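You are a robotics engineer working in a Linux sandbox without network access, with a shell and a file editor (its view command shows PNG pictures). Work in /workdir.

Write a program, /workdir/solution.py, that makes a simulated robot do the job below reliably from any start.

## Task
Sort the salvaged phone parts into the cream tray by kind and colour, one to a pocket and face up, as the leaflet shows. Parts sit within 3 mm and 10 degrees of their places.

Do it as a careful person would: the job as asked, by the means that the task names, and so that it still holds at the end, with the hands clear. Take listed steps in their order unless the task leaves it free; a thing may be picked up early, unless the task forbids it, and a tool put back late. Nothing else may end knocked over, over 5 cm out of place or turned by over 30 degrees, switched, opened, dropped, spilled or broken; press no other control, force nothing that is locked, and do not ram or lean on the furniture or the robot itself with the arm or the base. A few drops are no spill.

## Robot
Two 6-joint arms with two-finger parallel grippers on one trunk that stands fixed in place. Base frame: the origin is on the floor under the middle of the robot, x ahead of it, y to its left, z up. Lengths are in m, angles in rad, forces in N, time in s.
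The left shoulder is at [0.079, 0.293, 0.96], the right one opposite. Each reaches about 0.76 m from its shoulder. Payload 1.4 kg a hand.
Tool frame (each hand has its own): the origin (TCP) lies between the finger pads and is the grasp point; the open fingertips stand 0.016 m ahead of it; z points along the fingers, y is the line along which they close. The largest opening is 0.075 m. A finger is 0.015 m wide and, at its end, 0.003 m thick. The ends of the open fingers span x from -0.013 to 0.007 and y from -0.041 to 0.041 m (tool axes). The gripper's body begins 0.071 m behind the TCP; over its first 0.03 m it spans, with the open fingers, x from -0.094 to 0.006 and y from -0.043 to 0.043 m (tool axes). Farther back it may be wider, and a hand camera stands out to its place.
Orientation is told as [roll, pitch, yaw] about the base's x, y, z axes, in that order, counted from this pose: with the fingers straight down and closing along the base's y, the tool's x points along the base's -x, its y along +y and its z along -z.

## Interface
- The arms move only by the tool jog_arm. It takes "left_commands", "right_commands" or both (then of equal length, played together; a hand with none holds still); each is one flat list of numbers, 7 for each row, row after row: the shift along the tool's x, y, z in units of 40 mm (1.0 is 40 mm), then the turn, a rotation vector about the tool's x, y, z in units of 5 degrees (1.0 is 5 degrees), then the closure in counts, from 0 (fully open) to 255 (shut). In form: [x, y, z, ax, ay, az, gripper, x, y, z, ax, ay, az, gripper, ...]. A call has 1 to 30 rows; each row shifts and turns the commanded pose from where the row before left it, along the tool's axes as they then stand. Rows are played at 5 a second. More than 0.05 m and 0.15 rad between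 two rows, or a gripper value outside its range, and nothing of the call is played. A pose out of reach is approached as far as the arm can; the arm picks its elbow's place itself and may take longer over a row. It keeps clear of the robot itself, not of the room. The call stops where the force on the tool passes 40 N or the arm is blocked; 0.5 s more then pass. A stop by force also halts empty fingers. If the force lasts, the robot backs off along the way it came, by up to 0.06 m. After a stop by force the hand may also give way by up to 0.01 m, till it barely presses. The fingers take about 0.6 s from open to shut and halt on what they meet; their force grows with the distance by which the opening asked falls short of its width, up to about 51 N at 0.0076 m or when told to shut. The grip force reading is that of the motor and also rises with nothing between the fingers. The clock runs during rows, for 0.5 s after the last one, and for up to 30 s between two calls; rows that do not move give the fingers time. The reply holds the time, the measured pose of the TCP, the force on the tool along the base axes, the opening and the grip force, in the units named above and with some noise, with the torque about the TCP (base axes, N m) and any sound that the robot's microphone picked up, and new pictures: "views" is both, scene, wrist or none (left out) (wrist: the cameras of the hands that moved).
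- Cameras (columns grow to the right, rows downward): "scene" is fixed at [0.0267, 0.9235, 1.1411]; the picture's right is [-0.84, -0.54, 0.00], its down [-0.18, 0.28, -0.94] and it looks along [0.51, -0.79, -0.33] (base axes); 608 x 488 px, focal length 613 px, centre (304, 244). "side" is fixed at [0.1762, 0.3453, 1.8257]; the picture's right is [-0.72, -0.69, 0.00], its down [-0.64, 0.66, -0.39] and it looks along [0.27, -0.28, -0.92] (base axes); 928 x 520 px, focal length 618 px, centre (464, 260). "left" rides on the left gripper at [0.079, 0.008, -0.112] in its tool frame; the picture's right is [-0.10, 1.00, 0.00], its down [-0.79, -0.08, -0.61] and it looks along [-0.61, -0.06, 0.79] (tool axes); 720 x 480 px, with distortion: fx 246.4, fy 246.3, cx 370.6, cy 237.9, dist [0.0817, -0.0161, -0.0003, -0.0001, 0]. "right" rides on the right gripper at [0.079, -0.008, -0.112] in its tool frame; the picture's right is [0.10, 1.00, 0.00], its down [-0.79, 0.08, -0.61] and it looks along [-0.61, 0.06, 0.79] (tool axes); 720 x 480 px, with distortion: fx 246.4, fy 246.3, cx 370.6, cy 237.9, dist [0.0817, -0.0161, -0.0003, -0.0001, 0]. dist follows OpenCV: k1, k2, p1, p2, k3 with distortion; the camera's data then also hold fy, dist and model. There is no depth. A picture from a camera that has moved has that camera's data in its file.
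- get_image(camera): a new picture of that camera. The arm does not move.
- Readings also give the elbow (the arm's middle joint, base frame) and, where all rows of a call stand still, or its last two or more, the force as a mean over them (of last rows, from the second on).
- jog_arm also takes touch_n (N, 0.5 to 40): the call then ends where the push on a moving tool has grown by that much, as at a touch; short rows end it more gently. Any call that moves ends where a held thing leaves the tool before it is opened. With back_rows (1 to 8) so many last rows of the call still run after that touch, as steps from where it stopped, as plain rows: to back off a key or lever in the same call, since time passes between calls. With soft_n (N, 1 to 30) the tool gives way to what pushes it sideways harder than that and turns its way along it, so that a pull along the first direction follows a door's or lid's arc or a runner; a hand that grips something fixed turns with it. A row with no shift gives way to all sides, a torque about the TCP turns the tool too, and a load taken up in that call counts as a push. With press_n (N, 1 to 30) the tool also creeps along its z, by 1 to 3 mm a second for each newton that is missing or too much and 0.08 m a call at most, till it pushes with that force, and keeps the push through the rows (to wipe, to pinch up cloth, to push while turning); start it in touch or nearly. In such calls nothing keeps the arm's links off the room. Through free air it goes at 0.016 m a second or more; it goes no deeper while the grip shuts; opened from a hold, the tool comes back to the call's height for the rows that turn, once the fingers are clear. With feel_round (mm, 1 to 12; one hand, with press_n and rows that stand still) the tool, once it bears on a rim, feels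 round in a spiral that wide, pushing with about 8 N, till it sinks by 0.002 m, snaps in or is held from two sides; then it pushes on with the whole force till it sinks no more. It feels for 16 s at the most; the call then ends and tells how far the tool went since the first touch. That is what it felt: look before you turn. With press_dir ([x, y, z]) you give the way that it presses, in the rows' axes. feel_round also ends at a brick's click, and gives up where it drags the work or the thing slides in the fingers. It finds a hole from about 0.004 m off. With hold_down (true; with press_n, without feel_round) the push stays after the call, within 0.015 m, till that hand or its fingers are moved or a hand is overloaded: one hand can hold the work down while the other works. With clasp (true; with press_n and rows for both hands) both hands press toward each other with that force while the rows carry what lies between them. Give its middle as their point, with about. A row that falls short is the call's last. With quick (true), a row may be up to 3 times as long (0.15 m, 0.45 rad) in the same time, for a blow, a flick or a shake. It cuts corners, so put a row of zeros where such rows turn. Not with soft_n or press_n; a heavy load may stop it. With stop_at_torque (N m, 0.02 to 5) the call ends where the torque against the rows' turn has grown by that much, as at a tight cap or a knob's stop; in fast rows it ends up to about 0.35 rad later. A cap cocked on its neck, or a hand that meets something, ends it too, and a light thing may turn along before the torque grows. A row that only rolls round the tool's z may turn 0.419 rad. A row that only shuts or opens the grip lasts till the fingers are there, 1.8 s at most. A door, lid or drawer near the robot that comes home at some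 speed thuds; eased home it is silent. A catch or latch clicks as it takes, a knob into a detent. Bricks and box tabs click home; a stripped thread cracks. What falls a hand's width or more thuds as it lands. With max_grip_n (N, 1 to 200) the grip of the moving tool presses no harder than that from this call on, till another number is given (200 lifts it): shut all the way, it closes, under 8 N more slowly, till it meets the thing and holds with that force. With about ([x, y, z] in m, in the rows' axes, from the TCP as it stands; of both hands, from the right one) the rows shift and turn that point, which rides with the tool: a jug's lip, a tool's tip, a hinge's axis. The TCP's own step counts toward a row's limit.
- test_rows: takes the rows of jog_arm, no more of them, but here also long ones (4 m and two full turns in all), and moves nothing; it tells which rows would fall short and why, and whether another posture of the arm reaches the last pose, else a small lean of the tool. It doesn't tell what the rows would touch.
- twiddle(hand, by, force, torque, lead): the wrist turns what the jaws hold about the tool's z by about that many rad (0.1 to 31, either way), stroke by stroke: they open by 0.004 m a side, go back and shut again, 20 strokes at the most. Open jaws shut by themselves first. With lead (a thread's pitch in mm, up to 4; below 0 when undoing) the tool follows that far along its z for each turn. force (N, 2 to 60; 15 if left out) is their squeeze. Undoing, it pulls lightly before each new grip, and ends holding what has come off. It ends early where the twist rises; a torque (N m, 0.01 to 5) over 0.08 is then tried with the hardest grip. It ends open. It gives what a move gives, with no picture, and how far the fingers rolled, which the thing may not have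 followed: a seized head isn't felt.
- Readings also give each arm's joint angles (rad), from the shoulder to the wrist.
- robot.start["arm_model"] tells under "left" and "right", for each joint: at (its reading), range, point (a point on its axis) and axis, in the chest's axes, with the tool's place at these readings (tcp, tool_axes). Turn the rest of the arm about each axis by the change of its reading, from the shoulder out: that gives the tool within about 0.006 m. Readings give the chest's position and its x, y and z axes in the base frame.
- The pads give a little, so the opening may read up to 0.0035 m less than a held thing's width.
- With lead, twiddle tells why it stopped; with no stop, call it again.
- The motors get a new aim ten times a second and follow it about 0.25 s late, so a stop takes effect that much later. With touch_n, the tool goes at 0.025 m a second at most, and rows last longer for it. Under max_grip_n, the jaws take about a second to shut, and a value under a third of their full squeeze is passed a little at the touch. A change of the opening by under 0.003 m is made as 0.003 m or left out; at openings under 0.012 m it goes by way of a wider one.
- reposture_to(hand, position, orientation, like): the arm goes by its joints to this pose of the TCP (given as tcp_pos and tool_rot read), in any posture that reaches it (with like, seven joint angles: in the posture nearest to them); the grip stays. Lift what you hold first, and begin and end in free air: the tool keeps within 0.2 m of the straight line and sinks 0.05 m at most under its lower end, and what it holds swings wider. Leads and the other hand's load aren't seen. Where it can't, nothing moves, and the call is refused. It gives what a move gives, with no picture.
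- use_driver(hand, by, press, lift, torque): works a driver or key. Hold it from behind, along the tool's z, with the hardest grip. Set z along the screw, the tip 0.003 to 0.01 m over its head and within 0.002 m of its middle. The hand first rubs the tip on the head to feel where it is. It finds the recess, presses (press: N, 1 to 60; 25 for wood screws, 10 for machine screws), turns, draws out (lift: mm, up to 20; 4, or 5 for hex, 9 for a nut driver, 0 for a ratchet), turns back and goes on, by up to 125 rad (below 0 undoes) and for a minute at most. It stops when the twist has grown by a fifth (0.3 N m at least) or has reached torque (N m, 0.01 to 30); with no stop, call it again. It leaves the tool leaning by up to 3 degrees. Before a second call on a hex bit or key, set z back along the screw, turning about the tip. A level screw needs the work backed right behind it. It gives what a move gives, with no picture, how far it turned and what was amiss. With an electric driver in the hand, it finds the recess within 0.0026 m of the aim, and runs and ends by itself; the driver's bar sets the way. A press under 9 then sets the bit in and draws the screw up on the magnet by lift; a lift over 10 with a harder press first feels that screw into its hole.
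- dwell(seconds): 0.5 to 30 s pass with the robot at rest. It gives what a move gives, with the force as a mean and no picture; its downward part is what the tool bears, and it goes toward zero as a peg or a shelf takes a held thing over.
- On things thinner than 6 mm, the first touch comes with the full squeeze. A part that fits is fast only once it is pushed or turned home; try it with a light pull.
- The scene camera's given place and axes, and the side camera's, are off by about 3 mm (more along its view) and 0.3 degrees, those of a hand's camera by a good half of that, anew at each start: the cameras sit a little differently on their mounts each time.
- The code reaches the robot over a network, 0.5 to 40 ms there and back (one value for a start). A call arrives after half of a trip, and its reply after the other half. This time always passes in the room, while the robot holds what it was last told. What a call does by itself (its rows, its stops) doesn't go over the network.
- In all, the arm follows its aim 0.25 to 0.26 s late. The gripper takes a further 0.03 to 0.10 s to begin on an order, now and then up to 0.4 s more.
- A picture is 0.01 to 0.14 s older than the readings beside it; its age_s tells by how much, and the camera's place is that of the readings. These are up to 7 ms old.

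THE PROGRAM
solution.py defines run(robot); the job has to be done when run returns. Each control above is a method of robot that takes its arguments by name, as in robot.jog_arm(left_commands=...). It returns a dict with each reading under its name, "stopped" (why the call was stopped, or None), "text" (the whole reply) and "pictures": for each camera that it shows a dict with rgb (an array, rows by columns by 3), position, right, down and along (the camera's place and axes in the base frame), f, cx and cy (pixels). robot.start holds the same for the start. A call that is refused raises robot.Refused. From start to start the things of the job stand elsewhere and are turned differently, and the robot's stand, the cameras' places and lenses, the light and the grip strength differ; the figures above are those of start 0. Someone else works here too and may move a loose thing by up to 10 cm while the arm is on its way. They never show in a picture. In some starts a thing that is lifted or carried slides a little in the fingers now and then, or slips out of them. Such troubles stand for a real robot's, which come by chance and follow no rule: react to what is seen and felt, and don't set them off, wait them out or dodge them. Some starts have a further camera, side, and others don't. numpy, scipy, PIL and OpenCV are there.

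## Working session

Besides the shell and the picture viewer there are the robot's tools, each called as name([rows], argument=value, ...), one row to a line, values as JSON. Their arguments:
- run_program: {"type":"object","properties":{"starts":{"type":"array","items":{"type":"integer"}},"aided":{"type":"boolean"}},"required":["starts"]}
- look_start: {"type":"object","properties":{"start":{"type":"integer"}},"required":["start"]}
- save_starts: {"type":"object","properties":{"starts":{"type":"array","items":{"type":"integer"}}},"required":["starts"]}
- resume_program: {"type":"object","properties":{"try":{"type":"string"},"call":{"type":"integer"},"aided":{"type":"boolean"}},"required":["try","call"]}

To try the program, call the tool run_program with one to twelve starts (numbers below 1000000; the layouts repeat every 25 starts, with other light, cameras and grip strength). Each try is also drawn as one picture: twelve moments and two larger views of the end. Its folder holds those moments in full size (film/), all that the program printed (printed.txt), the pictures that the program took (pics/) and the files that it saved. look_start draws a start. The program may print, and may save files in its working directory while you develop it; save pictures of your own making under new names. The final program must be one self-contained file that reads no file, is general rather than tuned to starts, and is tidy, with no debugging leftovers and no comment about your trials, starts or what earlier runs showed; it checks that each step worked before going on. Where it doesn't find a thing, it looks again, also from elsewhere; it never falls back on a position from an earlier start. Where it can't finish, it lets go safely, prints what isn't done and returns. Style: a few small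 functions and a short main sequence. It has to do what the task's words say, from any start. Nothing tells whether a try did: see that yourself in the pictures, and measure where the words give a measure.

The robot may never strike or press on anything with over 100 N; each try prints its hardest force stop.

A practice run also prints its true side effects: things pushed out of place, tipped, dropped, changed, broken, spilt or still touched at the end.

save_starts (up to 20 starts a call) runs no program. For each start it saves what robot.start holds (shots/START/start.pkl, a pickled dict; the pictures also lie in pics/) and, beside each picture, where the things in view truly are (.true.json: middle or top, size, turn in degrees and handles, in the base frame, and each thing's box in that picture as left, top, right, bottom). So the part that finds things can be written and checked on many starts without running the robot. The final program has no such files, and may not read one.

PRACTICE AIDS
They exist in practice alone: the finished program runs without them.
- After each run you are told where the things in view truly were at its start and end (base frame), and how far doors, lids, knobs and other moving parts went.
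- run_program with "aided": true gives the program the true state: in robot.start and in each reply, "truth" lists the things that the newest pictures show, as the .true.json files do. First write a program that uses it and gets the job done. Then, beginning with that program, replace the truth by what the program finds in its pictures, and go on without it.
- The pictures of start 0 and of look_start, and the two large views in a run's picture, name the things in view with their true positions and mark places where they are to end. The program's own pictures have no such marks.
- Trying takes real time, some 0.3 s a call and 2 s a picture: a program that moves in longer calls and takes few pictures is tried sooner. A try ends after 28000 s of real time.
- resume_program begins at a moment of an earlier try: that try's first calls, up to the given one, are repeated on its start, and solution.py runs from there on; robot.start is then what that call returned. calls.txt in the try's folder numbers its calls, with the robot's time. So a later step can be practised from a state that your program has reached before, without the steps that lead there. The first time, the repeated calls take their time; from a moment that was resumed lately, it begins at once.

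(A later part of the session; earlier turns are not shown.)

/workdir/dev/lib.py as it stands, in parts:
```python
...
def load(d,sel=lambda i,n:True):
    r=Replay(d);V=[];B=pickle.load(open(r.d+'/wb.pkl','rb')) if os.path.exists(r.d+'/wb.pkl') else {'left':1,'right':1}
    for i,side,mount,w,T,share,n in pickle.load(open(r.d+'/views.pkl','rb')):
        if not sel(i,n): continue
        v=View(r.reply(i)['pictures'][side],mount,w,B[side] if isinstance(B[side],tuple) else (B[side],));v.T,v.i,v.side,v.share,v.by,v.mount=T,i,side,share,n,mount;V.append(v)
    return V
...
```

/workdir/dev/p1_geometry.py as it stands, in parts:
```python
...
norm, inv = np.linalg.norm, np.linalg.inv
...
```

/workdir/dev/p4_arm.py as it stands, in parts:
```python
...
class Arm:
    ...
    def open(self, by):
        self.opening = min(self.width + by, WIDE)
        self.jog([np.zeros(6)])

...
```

View /workdir/dev/m_057_fl.png

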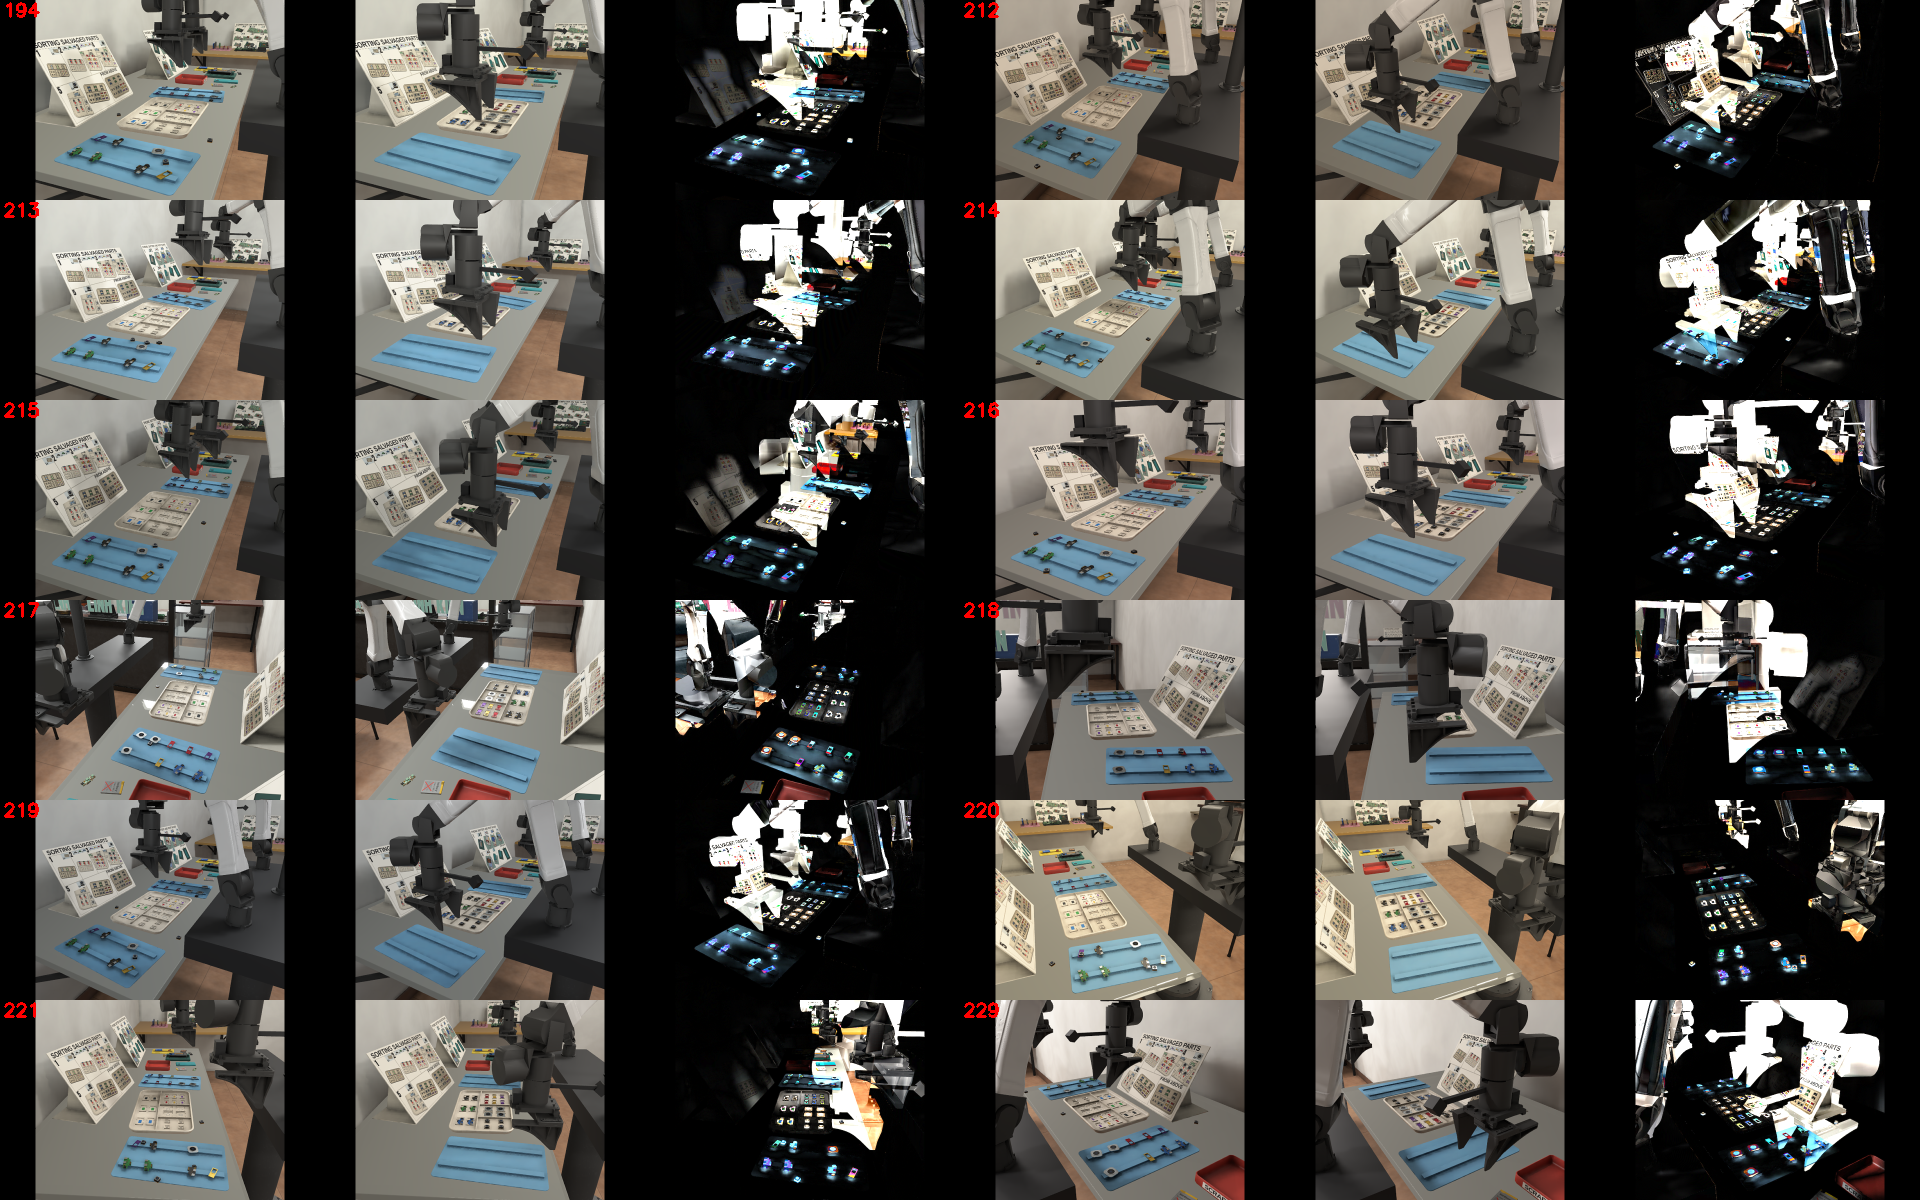

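View /workdir/dev/m_057_close.png

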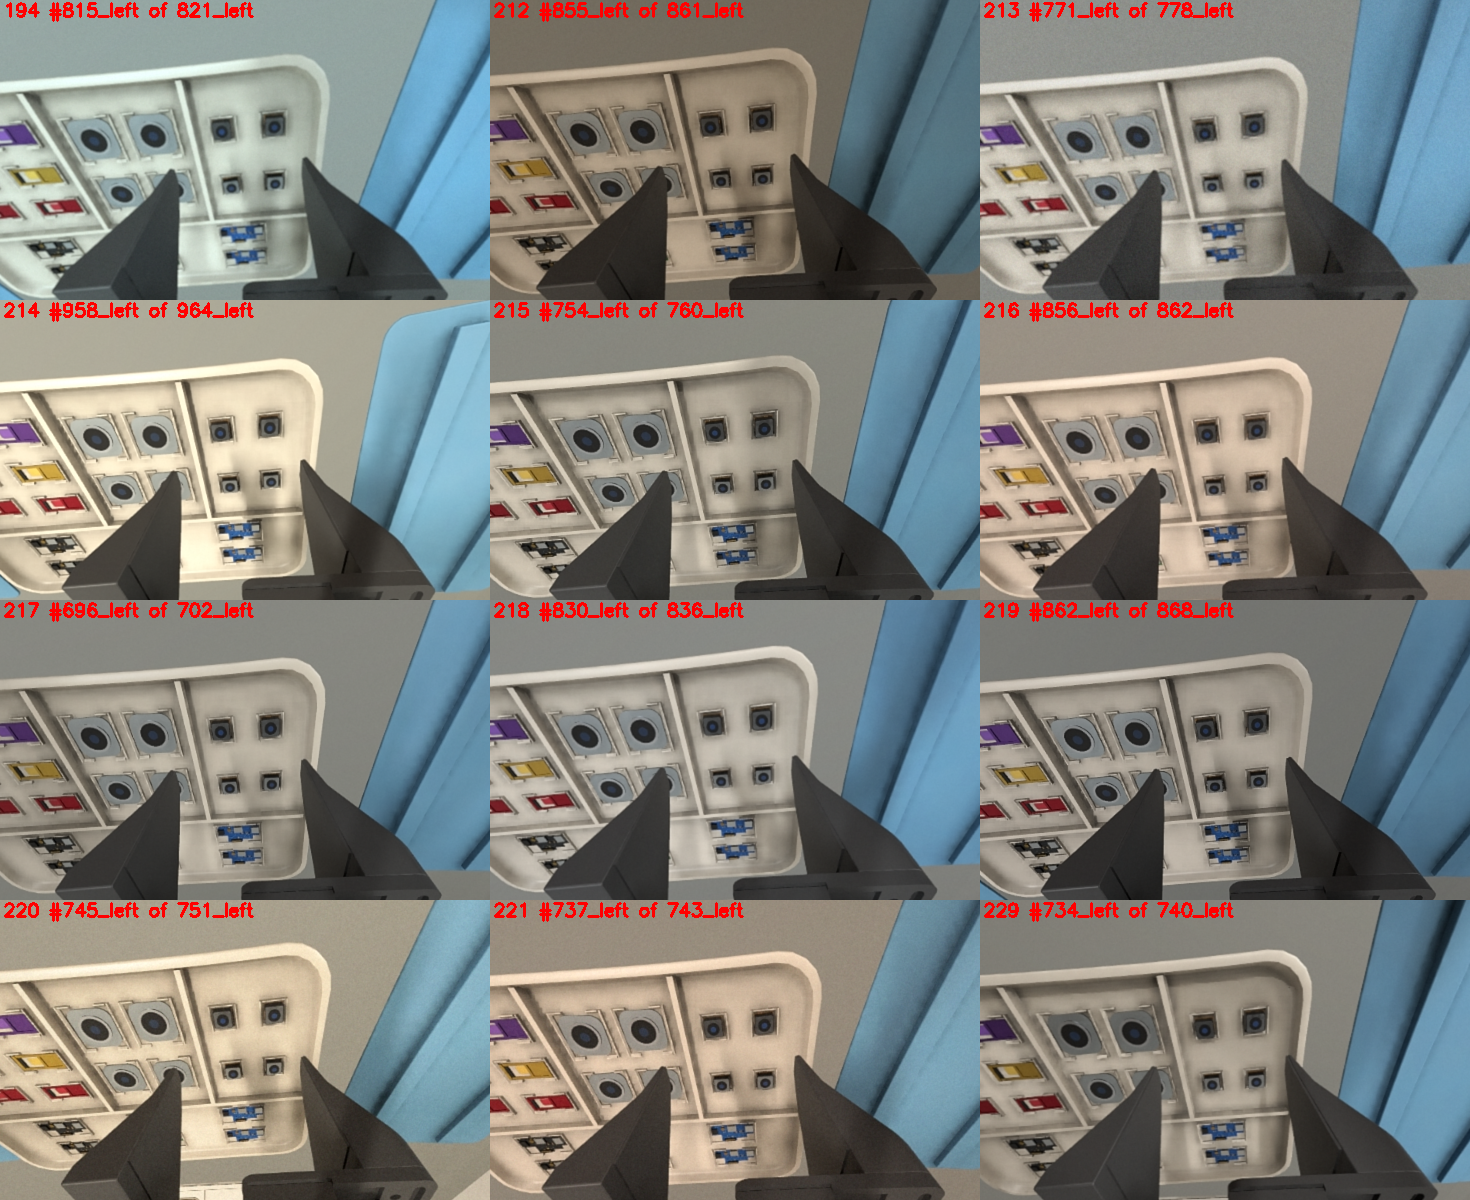

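```bash
cd /workdir/dev; python - <<'E'
import glob,cv2,numpy as np
F=sorted(glob.glob('../runs/057_start212/film/*.png'))
sift=cv2.SIFT_create(contrastThreshold=.02)
a=cv2.imread(F[0],0);m=np.zeros_like(a);m[70:240,72:240]=255
k1,d1=sift.detectAndCompute(a,m)
for f in F[1:]:
    b=cv2.imread(f,0);k2,d2=sift.detectAndCompute(b,m)
    M=[x for x,y in cv2.BFMatcher().knnMatch(d1,d2,k=2) if x.distance<.7*y.distance]
    s=np.array([np.subtract(k2[x.trainIdx].pt,k1[x.queryIdx].pt) for x in M]).reshape(-1,2)
    print(f.split('/')[-1],len(M),np.median(s,0).round(2),np.percentile(np.linalg.norm(s,axis=1),80).round(2))
E
cat ../runs/057_start212/printed.txt; cat s21.py
```

```text
01_37s.png 111 [-0.02 -0.02] 0.59
02_92s.png 48 [-0.07  0.1 ] 0.56
03_160s.png 56 [-0.05  0.1 ] 0.74
04_235s.png 50 [-0.08  0.09] 0.76
05_334s.png 168 [-0.01  0.  ] 0.51
06_520s.png 80 [-0.72 -0.24] 1.24
07_755s.png 156 [-0.72 -0.19] 1.22
08_990s.png 54 [-1.22 -0.25] 1.64
09_1157s.png 151 [-0.73 -0.18] 1.28
10_1353s.png 120 [-0.88 -0.23] 1.32
11_1505s.png 61 [-1.14 -0.27] 1.58
Trouble with a blue board: it did not get there.
Trouble with a blue board: the hand did not settle.
Trouble with a green board: it did not get there.
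Trouble with a bezel: it did not get there.
Trouble with a bezel: the fingers missed it.
Trouble with a module: it is in its pocket after all.
All parts are in their pockets.
import sys,glob,cv2,numpy as np
d=sys.argv[1];a,b,step=map(int,sys.argv[2:5])
F=[f for f in sorted(glob.glob(f'../runs/{d}/pics/*.png'),key=lambda f:int(f.split('/')[-1].split('_')[0])) if a<=int(f.split('/')[-1].split('_')[0])<=b]
print(len(F));out=[]
for f in F[::step][:42]:
    im=cv2.resize(cv2.imread(f)[60:330,200:540],None,fx=.75,fy=.75,interpolation=cv2.INTER_AREA);cv2.putText(im,f.split('/')[-1][:-4],(3,14),0,.5,(0,0,255),2);out.append(im)
while len(out)%6: out.append(out[0]*0)
cv2.imwrite('m1.png',np.vstack([np.hstack(out[i:i+6]) for i in range(0,len(out),6)]))
```

View /workdir/runs/057_start212/film.png

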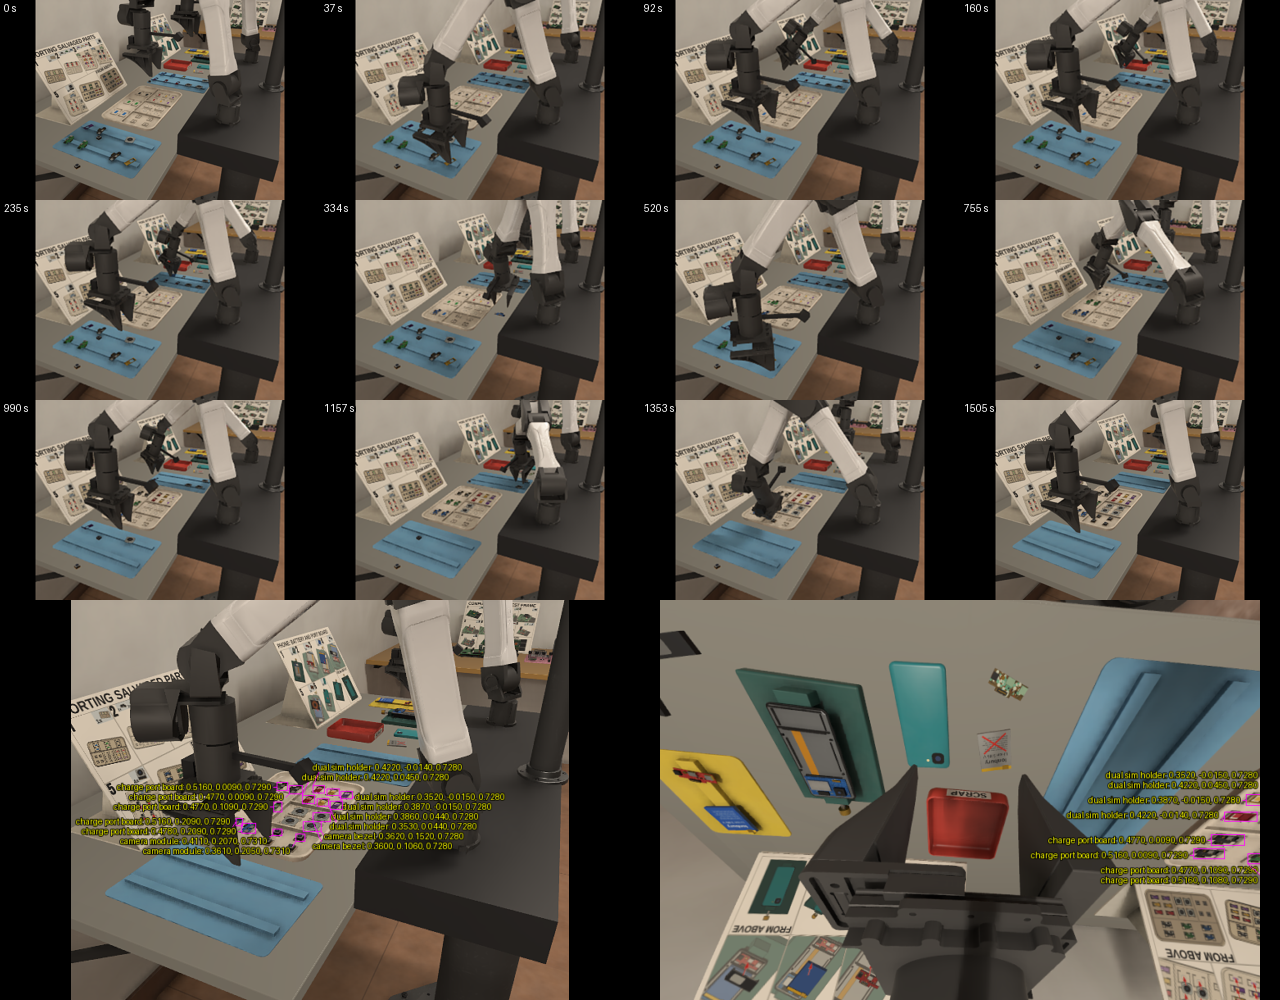

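```bash
cd /workdir/dev; cat > s26.py <<'E'
import sys,json,glob,cv2,numpy as np
# the pictures just before and after the hand opens wide to look for a part
out=[]
for d in sys.argv[1:]:
    F=sorted(glob.glob(f'../runs/{d}/pics/*_left.png')+glob.glob(f'../runs/{d}/pics/*_right.png'),key=lambda f:int(f.split('/')[-1].split('_')[0]))[2:]
    def wide(f):
        g=cv2.imread(f,0).astype(float);a=g[300:325,320:420];m=np.percentile(g[300:330,255:295],50),np.percentile(g[300:330,470:510],50)
        return max(m)<75 and np.percentile(a,60)>max(m)+20 and (np.median(a,0)>max(m)+12).mean()>.7
    W=[wide(f) for f in F]
    ev=[i for i in range(25,len(F)-9) if W[i] and W[i+1] and not W[i-1] and not W[i-2]]
    print(d,[F[i].split('/')[-1][:-4] for i in ev])
    for i in ev:
        row=[]
        for f in F[i-2:i+1]:
            im=cv2.resize(cv2.imread(f)[70:320,230:520],None,fx=.72,fy=.72,interpolation=cv2.INTER_AREA);cv2.putText(im,d[-3:]+' '+f.split('/')[-1][:-4],(3,14),0,.5,(0,0,255),2);row.append(im)
        out.append(np.pad(np.hstack(row),((0,4),(0,8),(0,0))))
while len(out)%3: out.append(out[0]*0)
cv2.imwrite('m1.png',np.vstack([np.hstack(out[i:i+3]) for i in range(0,len(out),3)]))
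E
python s26.py 056_start200 056_start201 056_start203 056_start205 056_start207 057_start212 057_start214 057_start219; cmp ../solution.py bak/v22/solution_final.py && cmp ../solution.py ../runs/057_start221/solution.py && echo same; grep -nE "open\(|pickle|import |truth|start[0-9]" ../solution.py | head -30
```

```text
056_start200 ['178_left', '232_left', '339_left', '383_left', '424_left', '582_left', '624_left', '643_left']
056_start201 ['181_left', '225_left', '396_right', '422_left', '440_left', '658_left', '685_right', '707_right', '789_left', '898_left']
056_start203 ['185_left', '295_left', '382_right', '404_left', '426_left', '469_left', '493_left', '523_right', '568_right', '589_left', '623_left', '642_left', '713_right']
056_start205 ['151_left', '178_left', '209_left', '293_right', '319_right', '336_right', '401_left', '499_left', '537_right', '561_right', '577_right', '603_right', '747_left']
056_start207 ['203_left', '255_left', '274_left', '325_left', '351_right', '368_right', '412_right', '451_left', '478_right', '495_right', '518_right', '535_right', '556_left', '582_right', '603_right', '703_left', '741_left']
057_start212 ['265_left', '367_left', '408_left', '430_left', '451_right', '471_right', '486_right', '506_left', '526_left', '544_left', '567_right', '613_left', '638_left', '657_left', '701_right']
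057_start214 ['343_right', '361_right', '435_right', '507_right', '533_left', '561_right', '582_right', '609_right', '628_right', '651_left', '670_right', '695_right', '794_left', '858_right', '893_right']
057_start219 ['178_left', '470_right', '511_left', '550_left', '580_left', '607_right', '647_right', '671_left', '696_right']
same
8:from copy import copy
9:from dataclasses import dataclass, replace
10:from functools import cached_property
11:from itertools import islice, product
13:import cv2
14:import numpy as np
15:from scipy.optimize import linprog
16:from scipy.spatial.transform import Rotation
895:    def open(self, by):
1545:    arm.open(grip.width + 0.01)
1597:    arm.open(0.007)
1623:            arm.open(0.007)
```

View /workdir/dev/m1.png

```text
read_image /workdir/dev/m1.png failed: ret.returncode=1, ret.stderr=b'convert: the picture is 1905x6256 pixels; each side may be at most 4096\n'
```

```bash
cd /workdir/dev; cat > s26.py <<'E'
import sys,json,glob,cv2,numpy as np
# the two pictures before each three-sided look for a part, and the first of that look
out=[]
for d in sys.argv[1:]:
    F=sorted(glob.glob(f'../runs/{d}/pics/*_left.png')+glob.glob(f'../runs/{d}/pics/*_right.png'),key=lambda f:int(f.split('/')[-1].split('_')[0]))[2:]
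    Y=np.array([np.arctan2(*json.load(open(f[:-3]+'json'))['right'][1::-1]) for f in F])
    w=lambda a:(a+np.pi)%(2*np.pi)-np.pi
    ev=[i for i in range(20,len(F)-2) if abs(w(Y[i+1]-Y[i])-.7)<.15 and abs(w(Y[i+2]-Y[i])+.7)<.15]
    print(d,[F[i].split('/')[-1][:-4] for i in ev])
    for i in ev:
        row=[]
        for f in F[i-2:i+1]:
            im=cv2.resize(cv2.imread(f)[70:320,230:520],None,fx=.72,fy=.72,interpolation=cv2.INTER_AREA);cv2.putText(im,d[-3:]+' '+f.split('/')[-1][:-4],(3,14),0,.5,(0,0,255),2);row.append(im)
        out.append(np.pad(np.hstack(row),((0,4),(0,8),(0,0))))
while len(out)%3: out.append(out[0]*0)
cv2.imwrite('m1.png',np.vstack([np.hstack(out[i:i+3]) for i in range(0,len(out),3)])[:4000])
E
python s26.py 056_start200 056_start201 056_start203 056_start205 056_start207 057_start212 057_start214 057_start219
```

```text
056_start200 ['353_right']
056_start201 ['134_left', '466_left', '599_right', '789_left']
056_start203 ['185_left', '713_right']
056_start205 ['373_left', '462_right', '507_left']
056_start207 ['703_left']
057_start212 ['142_right', '179_left', '265_left', '701_right', '723_right']
057_start214 ['374_right', '380_right', '410_left', '435_right', '858_right', '913_left']
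057_start219 ['109_left', '178_left']
```

View /workdir/dev/m1.png

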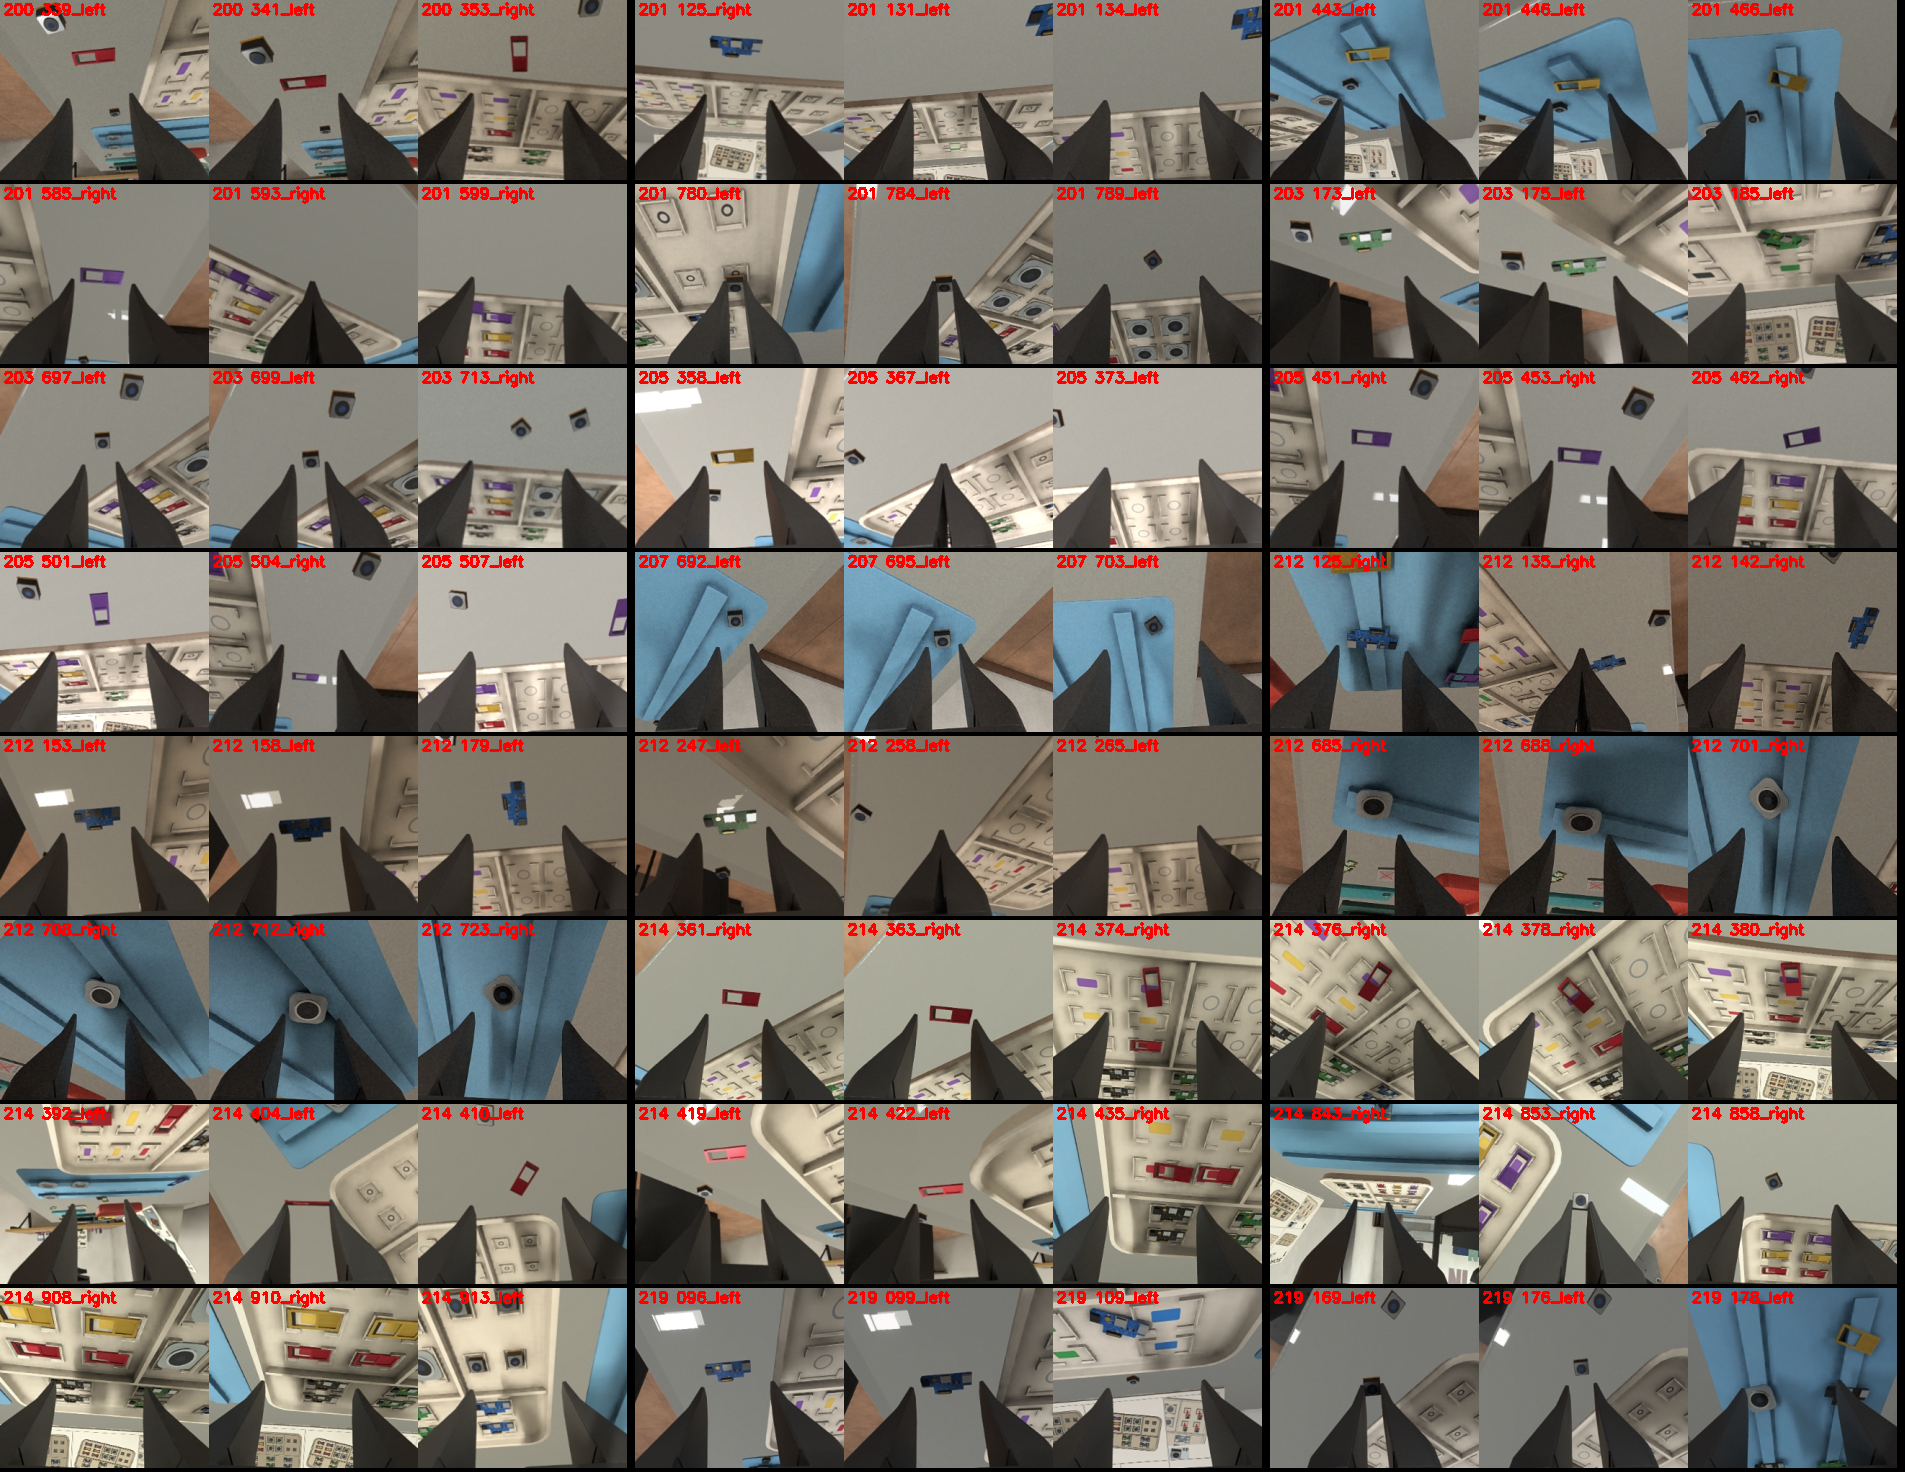

